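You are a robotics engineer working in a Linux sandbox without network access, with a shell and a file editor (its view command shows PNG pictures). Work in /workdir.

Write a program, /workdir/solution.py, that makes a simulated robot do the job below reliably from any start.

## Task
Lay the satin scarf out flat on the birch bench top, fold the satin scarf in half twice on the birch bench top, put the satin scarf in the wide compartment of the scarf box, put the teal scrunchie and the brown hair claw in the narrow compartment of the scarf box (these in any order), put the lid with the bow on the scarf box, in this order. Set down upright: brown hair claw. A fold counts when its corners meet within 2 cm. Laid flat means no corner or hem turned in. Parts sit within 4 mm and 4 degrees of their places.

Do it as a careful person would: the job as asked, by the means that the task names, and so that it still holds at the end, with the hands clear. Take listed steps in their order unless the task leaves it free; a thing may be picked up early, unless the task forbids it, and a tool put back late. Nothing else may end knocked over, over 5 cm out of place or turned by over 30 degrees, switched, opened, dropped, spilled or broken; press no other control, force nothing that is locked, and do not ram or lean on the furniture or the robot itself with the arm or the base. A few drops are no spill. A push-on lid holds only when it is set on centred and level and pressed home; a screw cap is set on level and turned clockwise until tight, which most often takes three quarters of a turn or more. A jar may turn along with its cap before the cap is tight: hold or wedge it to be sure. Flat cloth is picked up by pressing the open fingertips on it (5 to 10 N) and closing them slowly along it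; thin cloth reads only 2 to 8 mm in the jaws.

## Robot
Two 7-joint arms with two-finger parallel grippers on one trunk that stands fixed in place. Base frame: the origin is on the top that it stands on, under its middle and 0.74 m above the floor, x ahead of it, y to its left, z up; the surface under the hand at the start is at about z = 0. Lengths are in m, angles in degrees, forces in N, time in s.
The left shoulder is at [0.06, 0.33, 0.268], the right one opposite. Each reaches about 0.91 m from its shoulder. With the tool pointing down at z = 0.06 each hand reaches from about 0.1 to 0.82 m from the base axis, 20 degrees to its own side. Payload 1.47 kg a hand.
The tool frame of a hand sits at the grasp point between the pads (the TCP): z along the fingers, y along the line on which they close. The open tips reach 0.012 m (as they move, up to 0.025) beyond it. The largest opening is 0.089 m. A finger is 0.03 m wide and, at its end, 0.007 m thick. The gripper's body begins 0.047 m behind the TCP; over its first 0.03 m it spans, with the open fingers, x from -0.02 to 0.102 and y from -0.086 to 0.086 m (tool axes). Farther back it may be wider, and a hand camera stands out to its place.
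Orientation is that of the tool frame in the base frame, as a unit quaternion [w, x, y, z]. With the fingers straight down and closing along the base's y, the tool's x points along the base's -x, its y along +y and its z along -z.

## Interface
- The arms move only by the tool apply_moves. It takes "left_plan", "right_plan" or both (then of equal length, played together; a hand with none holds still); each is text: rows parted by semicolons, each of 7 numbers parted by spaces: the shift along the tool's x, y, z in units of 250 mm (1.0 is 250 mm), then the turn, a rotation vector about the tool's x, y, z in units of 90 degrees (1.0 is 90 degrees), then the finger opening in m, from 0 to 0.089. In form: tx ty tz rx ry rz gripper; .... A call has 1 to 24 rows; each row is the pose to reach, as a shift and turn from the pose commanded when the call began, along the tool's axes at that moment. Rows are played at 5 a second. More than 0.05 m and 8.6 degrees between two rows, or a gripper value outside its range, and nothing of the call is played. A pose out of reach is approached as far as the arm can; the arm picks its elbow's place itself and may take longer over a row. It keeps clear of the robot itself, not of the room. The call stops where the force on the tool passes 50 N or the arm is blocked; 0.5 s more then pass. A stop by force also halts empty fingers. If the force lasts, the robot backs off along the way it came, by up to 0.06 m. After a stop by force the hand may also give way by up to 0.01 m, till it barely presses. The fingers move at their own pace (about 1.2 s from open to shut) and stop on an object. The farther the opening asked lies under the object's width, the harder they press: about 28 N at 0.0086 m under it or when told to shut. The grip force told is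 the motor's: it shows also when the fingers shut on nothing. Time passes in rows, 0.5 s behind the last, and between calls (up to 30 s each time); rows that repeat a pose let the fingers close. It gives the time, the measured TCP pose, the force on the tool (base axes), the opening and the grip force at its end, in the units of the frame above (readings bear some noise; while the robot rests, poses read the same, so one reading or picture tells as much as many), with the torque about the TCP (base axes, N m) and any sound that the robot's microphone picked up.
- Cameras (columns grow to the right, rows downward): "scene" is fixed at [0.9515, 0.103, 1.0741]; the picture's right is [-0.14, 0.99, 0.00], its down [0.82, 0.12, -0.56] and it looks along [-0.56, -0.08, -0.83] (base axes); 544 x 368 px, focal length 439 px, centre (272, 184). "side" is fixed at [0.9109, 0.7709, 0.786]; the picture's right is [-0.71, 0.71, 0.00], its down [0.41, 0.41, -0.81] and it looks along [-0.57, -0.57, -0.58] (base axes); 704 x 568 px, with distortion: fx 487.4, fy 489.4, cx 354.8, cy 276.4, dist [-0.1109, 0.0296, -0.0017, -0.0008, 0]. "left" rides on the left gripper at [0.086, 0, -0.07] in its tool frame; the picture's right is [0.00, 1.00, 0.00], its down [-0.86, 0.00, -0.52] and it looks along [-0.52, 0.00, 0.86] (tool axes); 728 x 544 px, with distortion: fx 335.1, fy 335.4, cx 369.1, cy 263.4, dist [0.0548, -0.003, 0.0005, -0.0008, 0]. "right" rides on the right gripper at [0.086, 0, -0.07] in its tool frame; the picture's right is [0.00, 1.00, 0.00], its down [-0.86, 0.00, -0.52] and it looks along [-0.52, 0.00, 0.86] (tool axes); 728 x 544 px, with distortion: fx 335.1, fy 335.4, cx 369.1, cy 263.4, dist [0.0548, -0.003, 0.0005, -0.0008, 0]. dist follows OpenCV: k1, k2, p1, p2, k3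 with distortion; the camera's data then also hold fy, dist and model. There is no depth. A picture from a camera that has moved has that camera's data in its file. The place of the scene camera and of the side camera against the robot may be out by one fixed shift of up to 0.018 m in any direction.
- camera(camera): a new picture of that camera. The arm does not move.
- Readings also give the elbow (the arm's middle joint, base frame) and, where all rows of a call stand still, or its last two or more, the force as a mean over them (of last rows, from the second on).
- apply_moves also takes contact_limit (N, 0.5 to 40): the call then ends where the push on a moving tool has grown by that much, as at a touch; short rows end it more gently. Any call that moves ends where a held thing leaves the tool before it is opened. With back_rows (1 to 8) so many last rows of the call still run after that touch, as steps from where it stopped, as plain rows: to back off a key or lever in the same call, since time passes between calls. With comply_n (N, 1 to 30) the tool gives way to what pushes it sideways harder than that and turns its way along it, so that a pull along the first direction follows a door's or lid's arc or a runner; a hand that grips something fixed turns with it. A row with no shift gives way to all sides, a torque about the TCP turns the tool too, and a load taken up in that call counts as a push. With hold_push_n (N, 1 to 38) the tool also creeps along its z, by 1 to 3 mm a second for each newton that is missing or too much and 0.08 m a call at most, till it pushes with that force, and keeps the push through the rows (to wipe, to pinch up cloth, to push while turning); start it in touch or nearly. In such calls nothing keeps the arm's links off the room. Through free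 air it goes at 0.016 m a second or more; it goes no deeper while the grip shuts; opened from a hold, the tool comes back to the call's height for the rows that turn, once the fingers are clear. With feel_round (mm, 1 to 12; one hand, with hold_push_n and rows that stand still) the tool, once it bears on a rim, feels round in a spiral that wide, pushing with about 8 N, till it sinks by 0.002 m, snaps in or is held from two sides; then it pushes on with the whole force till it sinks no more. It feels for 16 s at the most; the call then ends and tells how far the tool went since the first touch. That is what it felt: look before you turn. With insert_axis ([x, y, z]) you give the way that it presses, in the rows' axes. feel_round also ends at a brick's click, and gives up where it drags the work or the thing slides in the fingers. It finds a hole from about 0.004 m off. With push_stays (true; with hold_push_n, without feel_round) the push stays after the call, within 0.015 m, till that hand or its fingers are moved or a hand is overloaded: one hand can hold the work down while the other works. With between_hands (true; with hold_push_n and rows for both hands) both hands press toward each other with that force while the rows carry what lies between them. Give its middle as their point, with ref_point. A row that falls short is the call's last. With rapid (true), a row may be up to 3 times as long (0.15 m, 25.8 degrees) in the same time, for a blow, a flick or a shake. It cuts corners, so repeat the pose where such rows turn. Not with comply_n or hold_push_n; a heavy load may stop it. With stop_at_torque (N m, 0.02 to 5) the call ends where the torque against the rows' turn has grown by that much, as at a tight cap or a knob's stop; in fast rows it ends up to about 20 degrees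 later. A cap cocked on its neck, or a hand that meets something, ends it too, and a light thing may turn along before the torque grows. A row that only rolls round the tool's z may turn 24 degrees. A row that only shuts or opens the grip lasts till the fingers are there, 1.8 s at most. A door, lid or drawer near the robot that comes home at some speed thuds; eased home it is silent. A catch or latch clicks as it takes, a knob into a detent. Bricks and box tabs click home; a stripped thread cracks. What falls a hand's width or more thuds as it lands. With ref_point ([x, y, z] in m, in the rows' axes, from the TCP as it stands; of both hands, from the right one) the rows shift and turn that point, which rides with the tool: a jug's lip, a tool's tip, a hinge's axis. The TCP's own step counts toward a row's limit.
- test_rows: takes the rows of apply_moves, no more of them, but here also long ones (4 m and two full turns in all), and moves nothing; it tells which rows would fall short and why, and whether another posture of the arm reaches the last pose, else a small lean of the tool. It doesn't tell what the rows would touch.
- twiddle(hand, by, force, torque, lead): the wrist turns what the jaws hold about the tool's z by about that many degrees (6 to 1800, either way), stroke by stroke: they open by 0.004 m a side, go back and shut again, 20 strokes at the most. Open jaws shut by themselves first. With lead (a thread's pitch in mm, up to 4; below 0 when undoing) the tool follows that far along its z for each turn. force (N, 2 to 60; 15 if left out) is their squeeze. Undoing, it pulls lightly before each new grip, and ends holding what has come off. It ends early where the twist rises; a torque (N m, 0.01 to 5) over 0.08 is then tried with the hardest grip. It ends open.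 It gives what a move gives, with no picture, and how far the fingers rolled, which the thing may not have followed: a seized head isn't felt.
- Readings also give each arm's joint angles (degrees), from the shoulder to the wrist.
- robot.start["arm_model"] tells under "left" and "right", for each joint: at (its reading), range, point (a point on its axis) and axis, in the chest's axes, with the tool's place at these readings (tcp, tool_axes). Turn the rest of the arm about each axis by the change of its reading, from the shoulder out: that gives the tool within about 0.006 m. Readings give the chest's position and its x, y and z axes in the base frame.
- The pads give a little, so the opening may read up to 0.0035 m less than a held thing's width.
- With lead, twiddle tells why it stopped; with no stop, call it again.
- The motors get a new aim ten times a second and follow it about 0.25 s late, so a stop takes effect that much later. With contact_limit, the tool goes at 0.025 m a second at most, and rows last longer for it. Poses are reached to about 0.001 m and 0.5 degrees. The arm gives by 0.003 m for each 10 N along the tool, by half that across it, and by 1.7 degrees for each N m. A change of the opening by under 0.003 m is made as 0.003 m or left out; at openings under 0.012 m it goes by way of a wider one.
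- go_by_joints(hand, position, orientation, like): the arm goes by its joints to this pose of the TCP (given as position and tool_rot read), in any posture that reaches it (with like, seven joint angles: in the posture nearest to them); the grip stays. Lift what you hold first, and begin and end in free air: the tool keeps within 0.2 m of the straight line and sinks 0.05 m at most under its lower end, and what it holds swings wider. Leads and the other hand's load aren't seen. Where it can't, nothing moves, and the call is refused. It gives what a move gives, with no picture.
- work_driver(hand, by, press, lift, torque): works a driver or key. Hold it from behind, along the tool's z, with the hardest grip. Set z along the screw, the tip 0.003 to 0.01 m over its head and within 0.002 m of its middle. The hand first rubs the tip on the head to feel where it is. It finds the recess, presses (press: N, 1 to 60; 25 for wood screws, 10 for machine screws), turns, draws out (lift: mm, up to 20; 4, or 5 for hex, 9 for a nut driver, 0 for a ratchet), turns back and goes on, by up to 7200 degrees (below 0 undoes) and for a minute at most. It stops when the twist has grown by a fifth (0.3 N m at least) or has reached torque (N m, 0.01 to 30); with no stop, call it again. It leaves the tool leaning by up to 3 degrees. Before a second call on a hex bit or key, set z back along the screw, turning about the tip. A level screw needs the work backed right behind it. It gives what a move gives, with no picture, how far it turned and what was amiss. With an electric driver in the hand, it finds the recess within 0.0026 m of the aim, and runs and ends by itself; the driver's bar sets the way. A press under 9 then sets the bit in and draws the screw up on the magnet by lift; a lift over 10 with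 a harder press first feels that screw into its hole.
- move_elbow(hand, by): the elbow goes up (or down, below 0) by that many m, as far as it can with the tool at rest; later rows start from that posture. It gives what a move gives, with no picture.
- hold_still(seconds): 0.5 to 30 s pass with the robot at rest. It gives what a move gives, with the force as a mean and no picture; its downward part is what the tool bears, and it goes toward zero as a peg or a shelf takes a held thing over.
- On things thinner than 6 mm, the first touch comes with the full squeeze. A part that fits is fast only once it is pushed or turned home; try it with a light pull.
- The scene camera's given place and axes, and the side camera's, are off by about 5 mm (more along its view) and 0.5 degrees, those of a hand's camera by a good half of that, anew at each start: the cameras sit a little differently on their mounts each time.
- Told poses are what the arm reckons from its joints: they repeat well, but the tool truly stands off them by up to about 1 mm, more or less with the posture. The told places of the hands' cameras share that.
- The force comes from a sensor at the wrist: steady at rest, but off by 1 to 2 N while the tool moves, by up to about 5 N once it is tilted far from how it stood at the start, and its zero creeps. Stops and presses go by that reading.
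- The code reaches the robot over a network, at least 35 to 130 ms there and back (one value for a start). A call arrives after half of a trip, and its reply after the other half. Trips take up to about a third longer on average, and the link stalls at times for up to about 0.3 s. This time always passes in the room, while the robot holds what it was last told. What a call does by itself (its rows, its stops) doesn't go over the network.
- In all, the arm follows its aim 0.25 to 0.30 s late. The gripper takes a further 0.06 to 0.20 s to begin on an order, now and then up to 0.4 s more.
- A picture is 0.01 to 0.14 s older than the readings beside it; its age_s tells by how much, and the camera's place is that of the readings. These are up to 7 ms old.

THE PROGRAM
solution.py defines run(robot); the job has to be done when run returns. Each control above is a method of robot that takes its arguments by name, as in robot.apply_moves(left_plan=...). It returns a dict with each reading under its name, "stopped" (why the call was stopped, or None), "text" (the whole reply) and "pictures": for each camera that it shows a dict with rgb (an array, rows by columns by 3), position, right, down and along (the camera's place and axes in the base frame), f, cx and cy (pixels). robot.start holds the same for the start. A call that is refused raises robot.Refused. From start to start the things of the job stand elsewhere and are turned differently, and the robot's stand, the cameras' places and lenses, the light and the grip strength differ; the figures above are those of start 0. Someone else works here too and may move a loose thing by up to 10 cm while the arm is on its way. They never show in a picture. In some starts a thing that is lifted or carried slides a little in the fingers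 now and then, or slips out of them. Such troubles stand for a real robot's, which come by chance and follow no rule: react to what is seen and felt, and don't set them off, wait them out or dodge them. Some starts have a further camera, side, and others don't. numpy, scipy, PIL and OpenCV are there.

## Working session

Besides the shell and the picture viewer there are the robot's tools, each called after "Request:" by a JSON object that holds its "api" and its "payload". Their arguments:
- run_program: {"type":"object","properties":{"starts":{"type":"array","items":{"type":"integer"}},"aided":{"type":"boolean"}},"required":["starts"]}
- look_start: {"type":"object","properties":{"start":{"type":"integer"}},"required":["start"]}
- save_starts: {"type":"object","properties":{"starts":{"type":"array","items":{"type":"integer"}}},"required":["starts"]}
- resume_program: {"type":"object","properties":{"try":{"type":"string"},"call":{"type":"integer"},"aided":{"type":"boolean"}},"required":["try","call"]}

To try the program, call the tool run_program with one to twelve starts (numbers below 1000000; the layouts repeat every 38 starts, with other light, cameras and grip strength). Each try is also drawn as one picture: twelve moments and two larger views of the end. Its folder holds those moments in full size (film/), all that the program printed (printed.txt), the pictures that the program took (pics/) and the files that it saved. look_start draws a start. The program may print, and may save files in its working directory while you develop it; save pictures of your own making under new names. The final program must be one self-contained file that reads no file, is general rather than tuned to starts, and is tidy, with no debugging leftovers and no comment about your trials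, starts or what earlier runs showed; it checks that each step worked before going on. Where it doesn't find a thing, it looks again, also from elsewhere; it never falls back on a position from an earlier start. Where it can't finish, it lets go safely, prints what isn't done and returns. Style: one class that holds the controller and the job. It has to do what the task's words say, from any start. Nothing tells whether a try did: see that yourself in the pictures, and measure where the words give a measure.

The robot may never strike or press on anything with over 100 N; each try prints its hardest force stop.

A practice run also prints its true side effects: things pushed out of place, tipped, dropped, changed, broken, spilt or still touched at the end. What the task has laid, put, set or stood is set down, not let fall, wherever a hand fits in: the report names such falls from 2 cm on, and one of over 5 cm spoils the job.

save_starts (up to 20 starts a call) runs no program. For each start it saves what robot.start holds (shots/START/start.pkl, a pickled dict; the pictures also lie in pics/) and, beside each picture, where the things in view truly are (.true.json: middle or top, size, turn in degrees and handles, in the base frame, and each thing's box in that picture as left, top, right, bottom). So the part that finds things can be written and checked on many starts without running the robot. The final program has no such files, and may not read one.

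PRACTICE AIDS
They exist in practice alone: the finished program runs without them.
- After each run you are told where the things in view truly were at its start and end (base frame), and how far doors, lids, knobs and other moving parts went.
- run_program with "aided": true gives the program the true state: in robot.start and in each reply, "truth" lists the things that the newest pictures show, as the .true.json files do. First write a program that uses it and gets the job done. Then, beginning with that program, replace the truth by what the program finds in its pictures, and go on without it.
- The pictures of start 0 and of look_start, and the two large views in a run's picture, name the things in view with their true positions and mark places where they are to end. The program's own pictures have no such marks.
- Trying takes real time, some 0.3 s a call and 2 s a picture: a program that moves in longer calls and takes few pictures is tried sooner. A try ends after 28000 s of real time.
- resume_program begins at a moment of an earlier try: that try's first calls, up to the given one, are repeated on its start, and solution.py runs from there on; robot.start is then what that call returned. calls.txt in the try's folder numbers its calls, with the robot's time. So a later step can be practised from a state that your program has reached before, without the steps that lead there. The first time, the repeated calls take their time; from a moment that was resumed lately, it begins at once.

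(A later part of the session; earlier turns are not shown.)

```bash
cd /workdir/dev; cat src/f_cloth.py src/g_fold.py
```

```text
    # ---- Handling cloth. A grip is a place and the way along the jaws that points into the cloth.

    @staticmethod
    def pinch_poses(place, inward, lean_cost=0.06):
        """Poses, with their costs, that pinch at a place; the hand may lean about the line of its jaws."""
        ridge = leftward(inward)
        return [(lean_cost * abs(lean), pose(place - np.sign(lean) * 0.6 * TIP_HALF_WIDTH * ridge,
                                             TIP_HALF_WIDTH * np.sin(np.radians(abs(lean))), heading(ridge), lean * ridge))
                for lean in (0, 9, -9, 18, -18)]

    def press_down(self, poses, push):
        """Set the fingertips on a surface with a given force."""
        self.move({hand: shifted(poses[hand], z=0.015) for hand in poses})
        unloaded = {hand: self.force(hand)[2] for hand in poses}
        self.move({hand: shifted(poses[hand], z=-GIVE * push) for hand in poses}, step=0.005, contact_limit=push + 4)
        for _ in range(3):
            missing = {hand: push + unloaded[hand] - self.force(hand)[2] for hand in poses}
            if max(map(abs, missing.values())) < 2:
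                break
            spare = {hand: self.aim[hand][2] - poses[hand][2] + GIVE * push + 0.0015 for hand in poses}
            self.move({hand: shifted(self.aim[hand], z=-min(GIVE * missing[hand], spare[hand])) for hand in poses})

    def pinch(self, poses, bite, tries=1, floor=0.0, sweep=np.zeros(2), push=PINCH_PUSH):
        """Pinch up cloth at the given poses; gives the hands that hold some.

        With a sweep, one finger stays put and pins the cloth while the other goes that way and ploughs it up.
        """
        starts = {hand: shifted(poses[hand], -sweep * bite / 2, floor) for hand in poses}
        self.travel({hand: shifted(starts[hand], z=CLEAR_HEIGHT) for hand in poses}, bite)
        empty = list(poses)
        for attempt in range(tries):
            if attempt:
                bite += 0.016
                self.set_jaws(empty, bite)
            self.press_down({hand: starts[hand] for hand in empty}, push)
            openings = np.r_[np.arange(bite - 0.004, 0.01, -0.004), 0, 0]
            rows = {hand: [shifted(self.aim[hand], sweep * (bite - opening) / 2, 0.01 * (bite - opening))
                           + pose((0, 0), 0, 0.6 * (-1) ** row * (opening > 0))
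                           for row, opening in enumerate(openings)] for hand in empty}
            if not self.play(rows, {hand: openings for hand in empty}):
                self.set_jaws(empty, 0.0)
            self.move({hand: shifted(self.aim[hand], z=0.014) for hand in empty}, step=0.007)
            empty = [hand for hand in poses if not self.holding([hand])]
            if not empty:
                break
        return self.holding(poses)

    def holding(self, hands):
        return [hand for hand in hands if 0.0009 < self.gap(hand) < 0.02]

    def let_go(self, outward, opening):
        """Open the jaws low over the cloth, giving the bite back outward, and rise."""
        steps = ((0.15, 0), (0.35, 0), (0.5, 0), (0.6, 0.005), (0.6, 0.02), (0.6, 0.05), (0.6, CLEAR_HEIGHT))
        rows = {hand: [shifted(self.aim[hand], share * out * opening, z) for share, z in steps]
                for hand, out in outward.items()}
        if not self.play(rows, {hand: opening for hand in outward}):
            self.set_jaws(outward, opening)

    def carry_path(self, hand, grip, middle, lay, stretch=1.0):
        """From a grip, up till the cloth hangs free, round to the start of the lay, and down so that it trails out."""
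        slope = np.array([[-lay.hang - 0.06, lay.hang + 0.02], [0.015 - lay.hang, lay.hang - 0.03],
                          [-lay.hang / 2, lay.hang / 2 - 0.008], [-0.028, 0.025], [0, 0.007]])
        lifted = np.linspace(middle, self.scarf_place, 3)
        middles = np.vstack([lifted[1:], np.linspace(lifted[-1], lay.end + slope[0, 0] * lay.ahead, 5)[1:],
                             lay.end + slope[:, :1] * lay.ahead])
        heights = np.r_[lay.top / 2, [lay.top] * 5, slope[:, 1] + lay.floor]
        turns = lay.turn * np.r_[0, np.linspace(0, 1, 5), [1] * 5]
        aside = stretch * length(grip[:2] - middle)
        outward = way(heading(grip[:2] - middle) + turns)
        places = middles + aside * outward
        leans = self.easy_lean(hand, places, heights) + outward * (aside > 0.02) * 300 * over(0.09, aside)
        leans[-2:] += lay.lean * lay.ahead
        return np.vstack([grip, np.c_[places, heights, grip[3] + turns, leans]])

    def plan_carry(self, grips, lays):
        """The cost, the grip poses by hand and the lay that are easiest, from a list of (cost, lay)."""
        middle = np.mean([grip[0] for grip in grips.values()], axis=0)
        best = (np.inf, None, None)
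        for cost, lay in sorted(lays, key=lambda entry: entry[0]):
            if cost < best[0]:
                strain, paths = self.easiest({hand: [(extra, self.carry_path(hand, grip, middle, lay))
                                                     for extra, grip in self.pinch_poses(*grips[hand])] for hand in grips})
                if cost + strain < best[0]:
                    best = (cost + strain, {hand: path[0] for hand, path in paths.items()}, lay)
        return best

    def carry(self, poses, lay, stretch=0.98, taut=False, opening=BITE):
        """Carry the pinched cloth, lay it down and let go. False if a hand lost it or fell short on the way."""
        middle = np.mean([grip[:2] for grip in poses.values()], axis=0)

        def follow(first, last, **options):
            paths = {hand: self.carry_path(hand, poses[hand], middle, lay, stretch)[first:last] for hand in poses}
            return self.holding(poses) == list(poses) and self.move(paths, **options)

        going = True
        if taut:
            going = follow(1, 3, step=0.04, rest=2)
            if going:
                stretch = self.pull_taut() / length(poses["left"][:2] - poses["right"][:2])
        if going and follow(3 if taut else 1, 7, step=0.04) and follow(7, None) and self.holding(poses) == list(poses):
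            self.let_go({hand: self.along_jaws(hand, lay.ahead) for hand in poses}, opening)
            self.scarf_place = lay.end - lay.ahead * (lay.hang / 2 - 0.015)
            return True
        self.put_cloth_down()
        return False

    def pull_taut(self):
        """Part the hands till the hem between them is straight; gives a width at which it is just slack."""
        def between():
            return self.aim["left"][:2] - self.aim["right"][:2]

        def tension():
            return (self.force("right") - self.force("left"))[:2] @ unit(between()) / 2

        for _ in range(2):
            room = SCARF - 0.06 - length(between())
            if tension() > 0.8 or room < 0.003 or len(self.holding(HANDS)) < 2:
                break
            self.move({hand: shifted(self.aim[hand], SIDE[hand] * unit(between()) * room / 2) for hand in HANDS},
                      step=0.003, contact_limit=1.5)
        return length(between()) - (0.004 + 0.0008 * tension()) * (tension() > 0.8)

    def diagonal_lays(self, inward):
        """The lays that trail the scarf from one corner across the work area."""
        lays = []
        for ahead in way(self.work_turn + np.arange(45, 360, 90)):
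            turn = wrap(heading(-ahead) - heading(inward))
            lay = Lay(self.work_place + 0.2 * ahead, ahead, np.clip(turn, -90, 90), 0.36, 0.46)
            lays.append((0.004 * abs(turn), lay))
        return lays

    def put_cloth_down(self):
        """Lay down whatever cloth is still held, in the work area if the arms get there."""
        hands = self.holding(HANDS)
        if len(hands) == 1 and self.aim[hands[0]][2] > 0.03:
            hand, other = hands[0], OTHER[hands[0]]
            away = unit(self.aim[other][:2] - self.aim[hand][:2])
            self.move({other: shifted(self.aim[other], 0.05 * away)}, openings={other: OPEN})
            self.play({other: self.route(other, self.rest_pose(other))}, rapid=True)
            self.scarf_place = self.aim[hand][:2]
            paths = [self.carry_path(hand, self.aim[hand], self.scarf_place, lay._replace(turn=0))[3:]
                     for _, lay in self.diagonal_lays(away)]
            self.move({hand: min(paths, key=lambda path: self.strain({hand: path}))})
        if hands and self.aim[hands[0]][2] > 0.03:
            shift = self.work_place - np.mean([self.aim[hand][:2] for hand in hands], axis=0)
            self.move({hand: shifted(self.aim[hand], shift, 0.02 - self.aim[hand][2]) for hand in hands})
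        self.set_jaws(HANDS, 0.05)
        self.scarf_place = self.work_place

    # ---- Laying the scarf flat

    @staticmethod
    def pairs_of(tips, outline):
        """Pairs of tips, in anticlockwise order, with the doubt that they are the two ends of one hem."""
        pairs = []
        for one, other in itertools.permutations(tips, 2):
            apart = length(one[2] - other[2])
            arc = np.roll(outline, -one[1], axis=0)[:(other[1] - one[1]) % len(outline)]
            if 0.13 < apart < SCARF + 0.02 and len(arc) < len(outline) / 2:
                bulge = over(cross(arc - one[2], unit(other[2] - one[2])), 0.008).mean()
                doubts = np.minimum(sorted([one[0], other[0]]), 2.5)
                pairs.append((doubts @ (1, 0.6) + 9 * over(SCARF - 0.015, apart) + bulge / 0.02, one, other))
        return sorted(pairs, key=lambda pair: pair[0])

    def room_to_pinch(self, place, inward):
        return self.room(place + np.c_[[0.015, 0.06]] * inward).min() > 0.013

    def plan_spread(self, tips):
        """Plan to hang the scarf from one tip, or two in anticlockwise order, and lay it out with the same face up."""
        grips = [(place + GRIP_DEPTH * inward, inward) for _, _, place, inward in tips]
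        if len(tips) == 1:
            lays = self.diagonal_lays(grips[0][1])
        else:
            lays = []
            for ahead in way(self.work_turn + np.arange(0, 360, 90)):
                turn = wrap(heading(-ahead) - heading(leftward(grips[1][0] - grips[0][0])))
                lays.append((0.003 * abs(turn), Lay(self.work_place + 0.148 * ahead, ahead, turn, 0.325, 0.42)))
        return min((self.plan_carry(dict(zip(hands, grips)), lays) for hands in (HANDS, HANDS[::-1])),
                   key=lambda plan: plan[0])

    def spread_once(self, outline, picture, unrest):
        tips = [tip for tip in self.tips_of(outline, picture) if self.room_to_pinch(tip[2], tip[3])][:9]
        choices = self.pairs_of(tips, outline)[:7] + [(6 + tip[0], tip) for tip in tips[:4]]
        choices = [(doubt + unrest * self.chance.random(), chosen) for doubt, *chosen in choices]
        best = (np.inf,)
        for doubt, chosen in sorted(choices, key=lambda choice: choice[0]):
            if doubt < best[0]:
                strain, poses, lay = self.plan_spread(chosen)
                if strain < MAX_STRAIN and doubt + strain / 4 < best[0]:
                    best = (doubt + strain / 4, chosen, poses, lay)
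        if len(best) > 1:
            self.spread(*best[1:])
        return len(best) > 1

    def spread(self, tips, poses, lay):
        slack = len(tips) == 2 and length(tips[0][2] - tips[1][2]) < SCARF - 0.015
        if self.pinch(poses, BITE + 0.006 * slack, 2) == list(poses):
            self.carry(poses, lay, taut=slack)
        else:
            self.set_jaws(poses, BITE)

    def shake_out(self, outline):
        """Hang the scarf from a light pinch of its top layer, so that folds fall open, and trail it over the work area."""
        middle, plans = outline.mean(axis=0), []
        for place in self.chance.choice(outline, 24):
            grip = (middle + 0.55 * (place - middle), unit(middle - place))
            if abs(self.room(grip[0][None])[0]) > 0.035 and self.behind_edge(grip[0]) > 0.04:
                plans += [self.plan_carry({hand: grip}, self.diagonal_lays(grip[1])) for hand in HANDS]
        strain, poses, lay = min(plans, key=lambda plan: plan[0] + self.chance.random(), default=(np.inf, None, None))
        if strain > 2 * MAX_STRAIN:
            raise Unfinished("the scarf is out of reach")
        if self.pinch(poses, BITE, 2, push=5):
            self.carry(poses, lay)

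    def lay_flat(self):
        widest, fruitless = 0, 0
        for attempt in itertools.count():
            outline, picture = self.look_at_scarf()
            if self.lies_flat(outline) and self.plan_fold(self.corners_of(outline), 1)[0] < 2 * MAX_STRAIN:
                return outline
            if attempt == 12:
                raise Unfinished("the scarf does not lie flat")
            area = self.area(outline)
            fruitless = fruitless + 1 if area < min(1.05 * widest, 0.65 * SCARF**2) else 0
            widest = max(widest, area)
            if fruitless == 2 or not self.spread_once(outline, picture, min(0.4 * over(attempt, 2), 1.5)):
                self.shake_out(outline)
                widest = 0

    # ---- Folding. Both hands pinch one edge at its ends and bring it over to the opposite edge.

    def fold_paths(self, near, far, layers):
        """The strain and the paths, by hand, that bring two corners onto two others."""
        ahead, plans = unit(np.sum(far - near, axis=0)), []
        depth = FOLD_DEPTH + 0.003 * (layers - 1)
        for hands, lean in itertools.product((HANDS, HANDS[::-1]), (22, 11)):
            choices = {}
            for hand, corner, goal, other in zip(hands, near, far, near[::-1]):
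                span = goal - corner - (2 * depth + 0.003) * ahead
                arc = np.array([pose(share * span, z, 0, share**2 * lean * ahead) for share, z in FOLD_ARC])
                arc[-1, 2] += 0.004 * (layers - 1) + 0.0002 * (22 - lean)
                grips = self.pinch_poses(corner + depth * ahead + FOLD_INSET * unit(other - corner), ahead, 0.2)
                choices[hand] = [(cost + 0.1 * (22 - lean), grip + arc) for cost, grip in grips]
            plans.append(self.easiest(choices))
        return min(plans, key=lambda plan: plan[0])

    def plan_fold(self, corners, layers):
        """The cost of the best fold with what follows it, its paths, and the corners that move and that stay."""
        plans = []
        for ring in (np.roll(corners, -edge, axis=0) for edge in range(4)):
            near, far = ring[:2], ring[:1:-1]
            crease = (near + far) / 2
            if length(far - near).min() > 0.75 * SCARF:
                cost, paths = self.fold_paths(near, far, layers)
                cost += 2 * over(cost, MAX_STRAIN) + 400 * over(0.012, self.room(ring).min())
                if layers == 1:
                    cost += self.plan_fold(np.vstack([crease, ring[2:]]), 2)[0]
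                else:
                    cost += self.plan_boxing(crease.mean(axis=0), unit(np.sum(far - near, axis=0)))[0] / 2
                plans.append((cost, paths, near, far))
        return min(plans, key=lambda plan: plan[0])

    def corner_offset(self, picture, corner, outward, sideways):
        """How far a corner of the cloth lies from where it was thought to be, by the two hems that meet in it."""
        steps, offset = np.arange(-0.022, 0.03, 0.0005), np.zeros(2)
        for out, along, inset in ((outward, sideways, FOLD_INSET), (sideways, outward, 0.022)):
            places = corner - np.linspace(inset - 0.007, inset + 0.007, 7)[:, None, None] * along + steps[:, None] * out
            teal = self.sampled(picture, self.teal(picture), places, 0.002)[0] > 0.5
            hems = [steps[line].max() for line in teal if line[:5].any() and not line[-1]]
            offset += out * np.median(hems or 0)
        return offset

    def fold_over(self, corners, layers):
        """One go at a fold. The hems are measured anew before the pinch and again before the edge is set down."""
        def offsets(targets, outward):
            return np.array([self.corner_offset(self.picture(hand), target, outward, unit(target - other))
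                             for hand, target, other in zip(paths, targets, targets[::-1])])

        _, paths, near, far = self.plan_fold(corners, layers)
        ahead = self.fold_way = unit(np.sum(far - near, axis=0))
        self.travel({hand: shifted(path[0], z=CLEAR_HEIGHT) for hand, path in paths.items()}, BITE)
        at_start = offsets(near, -ahead)
        if length(at_start).max() > 0.02:
            return
        paths = {hand: shifted(path, offset) for (hand, path), offset in zip(paths.items(), at_start)}
        held = self.pinch({hand: path[0] for hand, path in paths.items()}, BITE + 0.003 * (layers - 1), sweep=ahead,
                          push=5 + 3 * layers)
        going = (len(held) == 2 and self.move({hand: path[1] for hand, path in paths.items()}, step=0.02)
                 and self.move({hand: path[2:-1] for hand, path in paths.items()}, step=0.025))
        if not going or len(self.holding(HANDS)) < 2:
            done = length(paths["left"][:, :3] - self.aim["left"][:3]).argmin()
            self.move({hand: shifted(path[done::-1], -0.003 * ahead, 0.007) for hand, path in paths.items()}, step=0.025)
            self.let_go({hand: -ahead for hand in paths}, BITE)
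            return
        at_end = offsets(far, ahead)
        lengthwise = (at_end - at_start) @ ahead + 0.8 * np.clip(at_end @ ahead - 0.002, 0, 0.012) + 0.003 * layers - 0.005
        sideways = np.mean(at_end - at_start, axis=0) @ leftward(ahead) * leftward(ahead)
        self.move({hand: shifted(path[-1], along * ahead + sideways) for (hand, path), along in zip(paths.items(), lengthwise)},
                  step=0.015)
        self.pay_out(ahead)

    def pay_out(self, ahead):
        """Open the jaws a little and draw them on, so that the gathered hem runs out flat."""
        rows = {hand: [shifted(self.aim[hand], step * ahead, 0.002) for step in np.linspace(0.004, 0.05, 7)] for hand in HANDS}
        if not self.play(rows, {hand: 0.012 for hand in HANDS}):
            self.set_jaws(HANDS, 0.02)
        self.move({hand: shifted(self.aim[hand], z=0.05) for hand in HANDS})

    def is_folded(self, outline, times):
        """Whether the outline is the oblong of a scarf folded so many times."""
        if times == 0:
            return self.lies_flat(outline)
        corners = self.corners_of(outline)
        sides = np.sort(length(corners - np.roll(corners, 1, axis=0)))
        excess = sides - SCARF / np.array([2, 2, times, times])
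        return 0.95 < self.area(outline) * 2**times / SCARF**2 < 1 + 0.035 * times and -0.016 < excess.min() < excess.max() < 0.013

    def fold(self, outline, layers):
        """Fold the scarf in half; gives its new outline."""
        for _ in range(3):
            self.fold_over(self.corners_of(outline), layers)
            outline = self.look_at_scarf()[0]
            if self.is_folded(outline, layers):
                return outline
            if not self.is_folded(outline, layers - 1):
                break
        raise Unfinished("the corners of a fold do not meet")

    # ---- The folded scarf goes into the box, hanging from the middle of its last crease.

    def plan_boxing(self, crease, inward):
        lays = []
        for ahead in way(self.places["box"][3] + np.arange(0, 360, 90)):
            turn = wrap(heading(-ahead) - heading(inward))
            lays.append((0.003 * abs(turn), Lay(self.in_box(WIDE_MIDDLE) + 0.07 * ahead, ahead, turn, 0.16, 0.23, 0.007)))
        return self.plan_carry({"left": (crease + 0.016 * inward, inward)}, lays)

    def lift_into_box(self, outline, inward):
        corners = self.corners_of(outline)
        sides = np.roll(corners, -1, axis=0) - corners
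        edge = np.argmax(leftward(sides) @ inward)
        inward = leftward(unit(sides[edge]))
        _, poses, lay = self.plan_boxing(corners[edge] + sides[edge] / 2, inward)
        if self.pinch(poses, 0.028, floor=0.001, sweep=inward, push=10):
            self.carry(poses, lay, opening=0.016)

    def box_scarf(self):
        outline = self.fold(self.fold(self.lay_flat(), 1), 2)
        for _ in range(3):
            self.lift_into_box(outline, self.fold_way)
            outline = self.look_at_scarf()[0]
            if outside(outline, self.in_box(WIDE_MIDDLE), self.places["box"][3], (0.21, 0.21)).max() < 0.008:
                return
            if not self.is_folded(outline, 2):
                break
        raise Unfinished("the scarf does not lie folded in the wide compartment")
```

```bash
cd /workdir/dev; cat src/h_job.py e12.py; cat mk.sh sm.sh lg.sh ed.py
```

```text
    # ---- Carrying the claw, the scrunchie and the lid

    def plan_bring(self, name, goal, height, hands=HANDS):
        """The strain, hand and path that grip a thing, carry it with its foot at a height and set it down at a pose."""
        thing, choices = self.places[name], []
        start = pose(*self.placed(thing, [0, 0, GRIP_HEIGHT[name]]), thing[3], thing[4:])
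        for start[3] in range(0, 180, 30) if name == "scrunchie" else [thing[3]]:
            path = np.zeros((7, 6))
            path[1:, :2] = np.linspace(start[:2], goal[:2], 5)[[0, 1, 2, 3, 4, 4]]
            path[2:5, 0] = np.maximum(path[2:5, 0], 0.34)
            path[1:, 2] = GRIP_HEIGHT[name] + np.r_[[height] * 5, goal[2]]
            path[1:, 3] = start[3] + wrap(goal[3] - start[3], 180) * np.array([0, 0, 0.5, 1, 1, 1])
            path[0], path[1, 4:] = start, start[4:]
            for lean in (0, 10, -10, 20, -20):
                leaning = np.c_[np.zeros((7, 4)), lean * way(path[:, 3])]
                choices.append((0.1 * abs(lean), shifted(path + leaning, z=TIP_HALF_WIDTH * np.sin(np.radians(abs(lean))))))
        strain, paths = min((self.easiest({hand: choices}) for hand in hands), key=lambda plan: plan[0])
        return strain, *next(iter(paths.items()))

    def bring(self, name, goal, height):
        """Take a located thing and carry it till it is over a pose. Gives the hand and its pose for setting it down."""
        seen = self.places[name]
        strain, hand, path = self.plan_bring(name, goal, height)
        if strain > 3 * MAX_STRAIN:
            raise Unfinished(f"the {name} is out of reach")
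        self.travel({hand: shifted(path[0], z=0.07)}, JAWS_FOR[name])
        now = self.spot(name, self.picture(hand))
        if now is None or length(now[:2] - seen[:2]) > 0.01:
            raise Unfinished(f"the {name} has moved")
        self.move({hand: shifted(path[0], z=0.032)})
        if not self.move({hand: path[0]}, step=0.005, contact_limit=8) and self.aim[hand][2] > path[0, 2] + 0.006:
            raise Unfinished(f"the fingers do not get down beside the {name}")
        self.set_jaws([hand], 0.0)
        carried = self.grips(hand, name) and self.move({hand: path[1:-1]})
        if not (carried and self.grips(hand, name)):
            if self.grips(hand, name):
                self.move({hand: path[1]})
                self.set_down(hand, name, path[0])
            raise Unfinished(f"the {name} did not come along")
        return hand, path[-1]

    def grips(self, hand, name):
        return 0.0009 < self.gap(hand) < 0.03 if name == "scrunchie" else 0.01 < self.gap(hand) < 0.035

    def set_down(self, hand, name, end):
        self.move({hand: shifted(end, z=min(0.015, self.aim[hand][2] - end[2]))})
        self.move({hand: shifted(end, z=-0.001)}, step=0.004, contact_limit=4)
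        self.set_jaws([hand], JAWS_FOR[name] - 0.01)
        self.move({hand: shifted(self.aim[hand], z=0.05)})

    def put_in_narrow(self, name, side):
        """Put the claw or the scrunchie in one half of the narrow compartment, unless it is there."""
        def there():
            return outside(self.locate(name)[:2], self.in_box(NARROW_MIDDLE), self.places["box"][3], (0.04, 0.18)) < 0

        self.locate("box")
        if not there():
            goal = pose(self.in_box(NARROW_MIDDLE, 0.046 * side), FLOOR + 0.001, self.places["box"][3])
            hand, end = self.bring(name, goal, SIZE["box"][2] + 0.012)
            self.set_down(hand, name, end)
            if not there():
                raise Unfinished(f"the {name} is not in the narrow compartment")

    # ---- The lid

    def choose_work_area(self):
        """The square of free bench, the lid aside, that suits both arms best."""
        middles = np.mgrid[0.3:0.48:0.01, -0.26:0.16:0.01].reshape(2, -1).T
        best = (np.inf,)
        for turn in range(-45, 45, 15):
            room = self.room(oblong(middles, turn, (SCARF, SCARF)), ["box"]).min(axis=1)
            cost = (4000 * over(0.055, room) ** 2 + 0.02 * abs(turn)
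                    + 300 * (middles[:, 0] - 0.41) ** 2 + 100 * (middles[:, 1] + 0.03) ** 2)
            if cost.min() < best[0]:
                best = (cost.min(), middles[cost.argmin()], turn)
        _, self.work_place, self.work_turn = best

    def move_lid(self, suits, height):
        """Set the lid down at the nearest free place that suits."""
        middles, choices = MAP[::4, ::4].reshape(-1, 2), []
        for turn in range(0, 180, 45):
            feet = oblong(middles, turn, SIZE["lid"][:2])
            room = self.room(feet, ["box"]).min(axis=1)
            cost = length(middles - self.places["lid"][:2]) + 5 * over(0.04, room)
            choices += [(cost[i], pose(middles[i], 0, turn)) for i in np.flatnonzero((room > 0.012) & suits(feet))]
        for _, goal in sorted(choices, key=lambda choice: choice[0])[:400]:
            if self.plan_bring("lid", goal, height)[0] < MAX_STRAIN:
                hand, end = self.bring("lid", goal, height)
                self.set_down(hand, "lid", end)
                self.places["lid"] = goal
                return
        raise Unfinished("there is no free place for the lid")

    def make_room(self):
        def clear(feet, margin=0.06):
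            return outside(feet, self.work_place, self.work_turn, (SCARF, SCARF)).min(axis=-1) > margin

        def lid_clear():
            lid = self.locate("lid")
            return clear(oblong(lid[:2], lid[3], SIZE["lid"][:2]), 0.04) and lid[2] < 0.006

        self.choose_work_area()
        if not lid_clear():
            self.move_lid(clear, 0.08)
            if not lid_clear():
                raise Unfinished("the lid is in the way")

    def seat_lid(self, hand, end):
        """Hook one corner of the lid over the box and draw it in, which squares the box with it; then lower the rest."""
        box = self.places["box"]
        meant = pose(box[:2], SIZE["box"][2] - SKIRT + self.aim[hand][2] - end[2], box[3] + 90)
        held = self.exact_pose("lid", self.picture(hand), meant)
        if held is not None:
            end = end + meant - held
        axes = way(box[3] + np.array([0, 90]))
        axes *= np.where(axes @ self.front_edge[0] < 0, -1, 1)[:, None]
        corner, tilt = axes.sum(axis=0), np.degrees(0.013 / SIZE["box"][:2]) @ axes
        self.move({hand: end + pose(0.003 * corner, SKIRT + 0.02, 0, tilt)})
        steps = ((0.003, SKIRT + 0.003, 1), (-0.005, SKIRT + 0.003, 1), (-0.0035, SKIRT + 0.003, 1), (-0.0035, 0.004, 0))
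        self.move({hand: [end + pose(out * corner, z, 0, share * tilt) for out, z, share in steps]}, step=0.003, contact_limit=7)
        self.set_down(hand, "lid", shifted(end, -0.0035 * corner, -0.002))
        self.places["lid"] = pose(box[:2], SIZE["box"][2] - SKIRT, box[3] + 90)

    def lid_is_on(self):
        lid, box = self.locate("lid"), self.places["box"]
        return length(lid[:2] - box[:2]) < 0.025 and abs(lid[2] + SKIRT - SIZE["box"][2]) < 0.004 and length(lid[4:]) < 1.2

    def put_lid_on(self):
        def lid_off_box():
            lid, box = self.places["lid"], self.places["box"]
            return outside(oblong(lid[:2], lid[3], SIZE["lid"][:2]), box[:2], box[3], SIZE["box"][:2]).min() > 0

        def seat():
            return pose(self.places["box"][:2], SIZE["box"][2] - SKIRT, self.places["box"][3] + 90)

        if self.lid_is_on():
            return
        height = SIZE["box"][2] + 0.02
        if not lid_off_box() or self.plan_bring("lid", seat(), height)[0] > MAX_STRAIN / 2:
            self.move_lid(lambda feet: length(feet.mean(axis=1) - self.work_place) < 0.05, height)
        self.locate("box")
        self.locate("lid")
        self.seat_lid(*self.bring("lid", seat(), height))
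        if not self.lid_is_on():
            raise Unfinished("the lid does not sit on the box")

    # ---- The job

    def release(self):
        """Set down whatever is held right where it is, open the hands and draw them back."""
        for hand in HANDS:
            if self.opening[hand] == 0 and self.gap(hand) > 0.0009:
                self.move({hand: shifted(self.aim[hand], z=0.01 - self.aim[hand][2])}, step=0.005, contact_limit=4)
        self.set_jaws(HANDS, 0.05)
        self.travel({})

    def attempt(self, step, *arguments):
        """Do a step; gives what went wrong, or None."""
        try:
            step(*arguments)
        except (Unfinished, self.robot.Refused) as trouble:
            return str(trouble)
        return None

    def steps(self):
        return [("find the things", 2, self.survey),
                ("make room on the bench", 5, self.make_room),
                ("lay out, fold and box the scarf", 5, self.box_scarf),
                ("put the hair claw in the box", 6, self.put_in_narrow, "claw", 1),
                ("put the scrunchie in the box", 6, self.put_in_narrow, "scrunchie", -1),
                ("put the lid on", 7, self.put_lid_on)]

    def run(self):
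        steps = self.steps()
        for number, (_, tries, *step) in enumerate(steps):
            for _ in range(tries):
                trouble = self.attempt(*step)
                if trouble is None:
                    break
                self.attempt(self.release)
            else:
                print(f"Not done ({trouble}):", "; ".join(later[0] for later in steps[number:]))
                return
        self.attempt(self.travel, {})
        print("Done: the folded scarf, the scrunchie and the hair claw are in the box, and the lid is on.")


def run(robot):
    ScarfJob(robot).run()

JOB=[]
def mm(v): return str(np.int32(np.round(np.array(v)*1e3)).tolist()).replace(',','')
class Dev(ScarfJob):
    cap=420;cloth=True
    def tc(s): return np.array(s.robot.T['satin scarf']['own_corners'])[:,:2]
    def errs(s): C=np.array(s.robot.T['satin scarf']['own_corners']);return np.sort([length(a-b) for a,b in itertools.combinations(C,2)])
    def snap(s,tag,u=None):
        u=s.u if u is None else u;C=s.tc()[s.I]-s.o;log('SNAP',tag,mm(C@u),mm(C@leftward(u)))
    def attempt(s,step,*a):
        if (s.robot.t>s.cap and step.__name__=='box_scarf') or s.robot.t>(s.cap+250 if s.cloth else 230): log('STEP cap');return None
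        r=super().attempt(step,*a)
        if r or step.__name__ not in('release','travel'): log('STEP',step.__name__,*a[:1],r or 'ok','t=%.0f #%d'%(s.robot.t,s.robot.n))
        return r
    def steps(s): return [x for x in super().steps() if s.cloth or x[2]!=s.box_scarf]
    def choose_work_area(s):
        super().choose_work_area();log('WORK',mm(s.work_place),s.work_turn,mm(s.room(oblong(s.work_place,s.work_turn,(.35,.35)),['box']).min()),'narrow',mm(s.in_box(NARROW_MIDDLE)-s.robot.T['narrow compartment of the scarf box']['top'][:2]))
        pickle.dump({k:v for k,v in s.__dict__.items() if k not in('robot','state','aim','opening')},open('job.pkl','wb'))
    def lies_flat(s,o):
        log('flat?',round(s.area(o)/.1225,2));return super().lies_flat(o)
    def shake_out(s,o): log('SHAKE');return super().shake_out(o)
    def pinch(s,poses,*a,**k):
        r=super().pinch(poses,*a,**k)
        if len(r)<len(poses) or 'sweep' in k: log('HELD',*['%.1f'%(s.gap(h)*1e3) for h in poses])
        return r
    def fold_over(s,corners,layers):
        c,P,near,far=s.plan_fold(corners,layers);u=s.u=unit((far-near).sum(0));s.o=far.mean(0);C=s.tc();f=C@u>C.mean(0)@u;lf=C@leftward(u)>C.mean(0)@leftward(u)
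        if layers==1: s.I=np.argsort(2*lf+f);s.tops=~f
        else: s.I=np.argsort(2*f+(s.tops==f))
        log('FOLD',layers,'t=%.0f #%d'%(s.robot.t,s.robot.n),int(heading(u)),'%.1f/%.1f'%(s.strain(P),c),int(length(P['left'][-1,4:])));s.snap('flat');super().fold_over(corners,layers)
    def corner_offset(s,p,c,o,w):
        r=super().corner_offset(p,c,o,w);t=s.tc();t=t[length(t-c)<.04];tr=[((t-c)@a).max() if len(t) else 0 for a in(o,w)];log('OFF',mm([r@o,r@w]),mm([r@o-tr[0],r@w-tr[1]]));return r
    def pay_out(s,a):
        s.snap('92');super().pay_out(a)
    def is_folded(s,o,n):
        r=super().is_folded(o,n);c=s.corners_of(o)
        if n: log('ERR',n,r,mm(s.errs()[[1,5][n-1]]),mm(length(c-np.roll(c,1,0))),round(s.area(o)*2**n/.1225,2))
        return r
    def fold(s,o,n):
        try: return super().fold(o,n)
        finally:
            s.snap('free')
            if n==2 and s.errs()[5]<.06: s.look_down(s.tc().mean(0),.2);log('TAG',s.robot.n,'stack')
    def lift_into_box(s,outline,inward):
        corners=s.corners_of(outline);sides=np.roll(corners,-1,axis=0)-corners;edge=np.argmax(leftward(sides)@inward);u=leftward(unit(sides[edge]));M=corners[edge]+sides[edge]/2
        v=s.k%4;depth,bite,push=((.018,.028,10),(.011,.022,10),(.005,.03,10),(.018,.03,4))[v]
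        lays=[(.003*abs(wrap(heading(-a)-heading(u))),Lay(s.in_box(WIDE_MIDDLE)+(.086-depth-.008*(v==2))*a,a,wrap(heading(-a)-heading(u)),.16,.23,.007)) for a in way(s.places['box'][3]+np.arange(0,360,90))]
        c,poses,lay=s.plan_carry({'left':(M+depth*u,leftward(u) if v==2 else u)},lays);s.o=s.tc().mean(0);log('XFER',v,'#%d'%s.robot.n,round(float(c),1),int(lay.turn));s.snap('before',u)
        s.travel({'left':shifted(poses['left'],z=CLEAR_HEIGHT)},bite);off=ScarfJob.corner_offset(s,s.picture('left'),M+FOLD_INSET*leftward(u),-u,leftward(u))@u;log('OFF',mm(off))
        poses={'left':shifted(poses['left'],off*u)+pose((0,0),0,0,-8*u*(v==3))}
        if s.pinch(poses,bite,floor=.001+.002*(v==3),sweep=u*(v!=2),push=push): s.carry(poses,lay,opening=.016)
        s.look_down(s.in_box(WIDE_MIDDLE),.26,['left']);log('TAG',s.robot.n,'boxed');s.o=s.tc().mean(0);s.snap('boxed',-lay.ahead);log('ERR 3',mm(s.errs()[5]))
    def lid_is_on(s):
        r=super().lid_is_on();l=s.places['lid'];log('LID',r,mm(l[2]),round(length(l[4:]),1),s.robot.T['scarf box lid']['centre'][2]);return r
def main(robot,start):
    j=Dev(robot);JOB.append(j);j.k=start//38;j.cloth=start>=38;j.run()
#!/bin/bash
# mk.sh experiment.py : dev build;  mk.sh : final build
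cd /workdir
if [ -z "$1" ]; then cat dev/src/*.py > solution.py; else cat dev/src/*.py dev/wrap.py dev/$1 > solution.py; fi
cat dev/src/*.py > dev/job.py; python3 -m py_compile solution.py && rm -rf __pycache__; date
#!/bin/bash
for d in /workdir/runs/$1*; do echo -n "== $(basename $d)"; grep -E '^(SNAP|STEP|WORK|FOLD|OFF|XFER|LID|SHAKE|NOTE|flat\?|ERR|HELD|END|CRASH|\w+Error)|left the tool|blocked|other arm|out of reach|leant' $d/log.txt | grep -vE "${2:-^zzz}" | sed -E 's/flat\? ([0-9.]+).*/A\1/; s/ *! ([0-9]+).*leant.*/LEANT#\1/; s/ *! ([0-9]+).*stopped in row ([0-9]+) \((.).*left the tool.*/LOST\3#\1/; s/ *! ([0-9]+).*other arm.*/MEET#\1/; s/ *! ([0-9]+).*out of reach.*/REACH#\1/;  s/ *! ([0-9]+).*blocked.*/BLOCK#\1/; s/^(FOLD|XFER)/@\1/; s/^SNAP //; s/^OFF //; s/^STEP (survey|make_room|put_in_narrow \w+) ok.*/|/; s/^STEP/|/; s/0\.([0-9])/.\1/g' | tr '\n' ' ' | sed 's/@/\n /g; s/, /,/g; s/\] \[/][/g'; echo; done
#!/bin/bash
# lg.sh run from to
awk -v a=$2 -v b=$3 '/^    #/{n=substr($1,2)+0} n>=a&&n<=b' /workdir/runs/$1/log.txt | sed -E 's/ J\[[^]]*\]//g; s/, /,/g; s/ apply rows/ r/; s/ dt=[0-9.]+ w=[0-9]+//; s/^ +//' | cut -c1-${4:-200}
def sub(p,a,b):
    s=open('/workdir/dev/src/'+p).read();assert s.count(a)==1,(p,a,s.count(a));open('/workdir/dev/src/'+p,'w').write(s.replace(a,b))
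def put(p,name,text):
    "replace a method"
    import re
    s=open('/workdir/dev/src/'+p).read();m=re.search(r'(    @staticmethod\n)?    def %s\(.*?(?=\n    def |\n    @|\n    # ----|\n\ndef |\Z)'%name,s,re.S)
    open('/workdir/dev/src/'+p,'w').write(s[:m.start()]+(text.strip('\n')+'\n'+('\n' if m.end()==len(s) else '')+s[m.end():] if text else s[m.end()+1:]))
```

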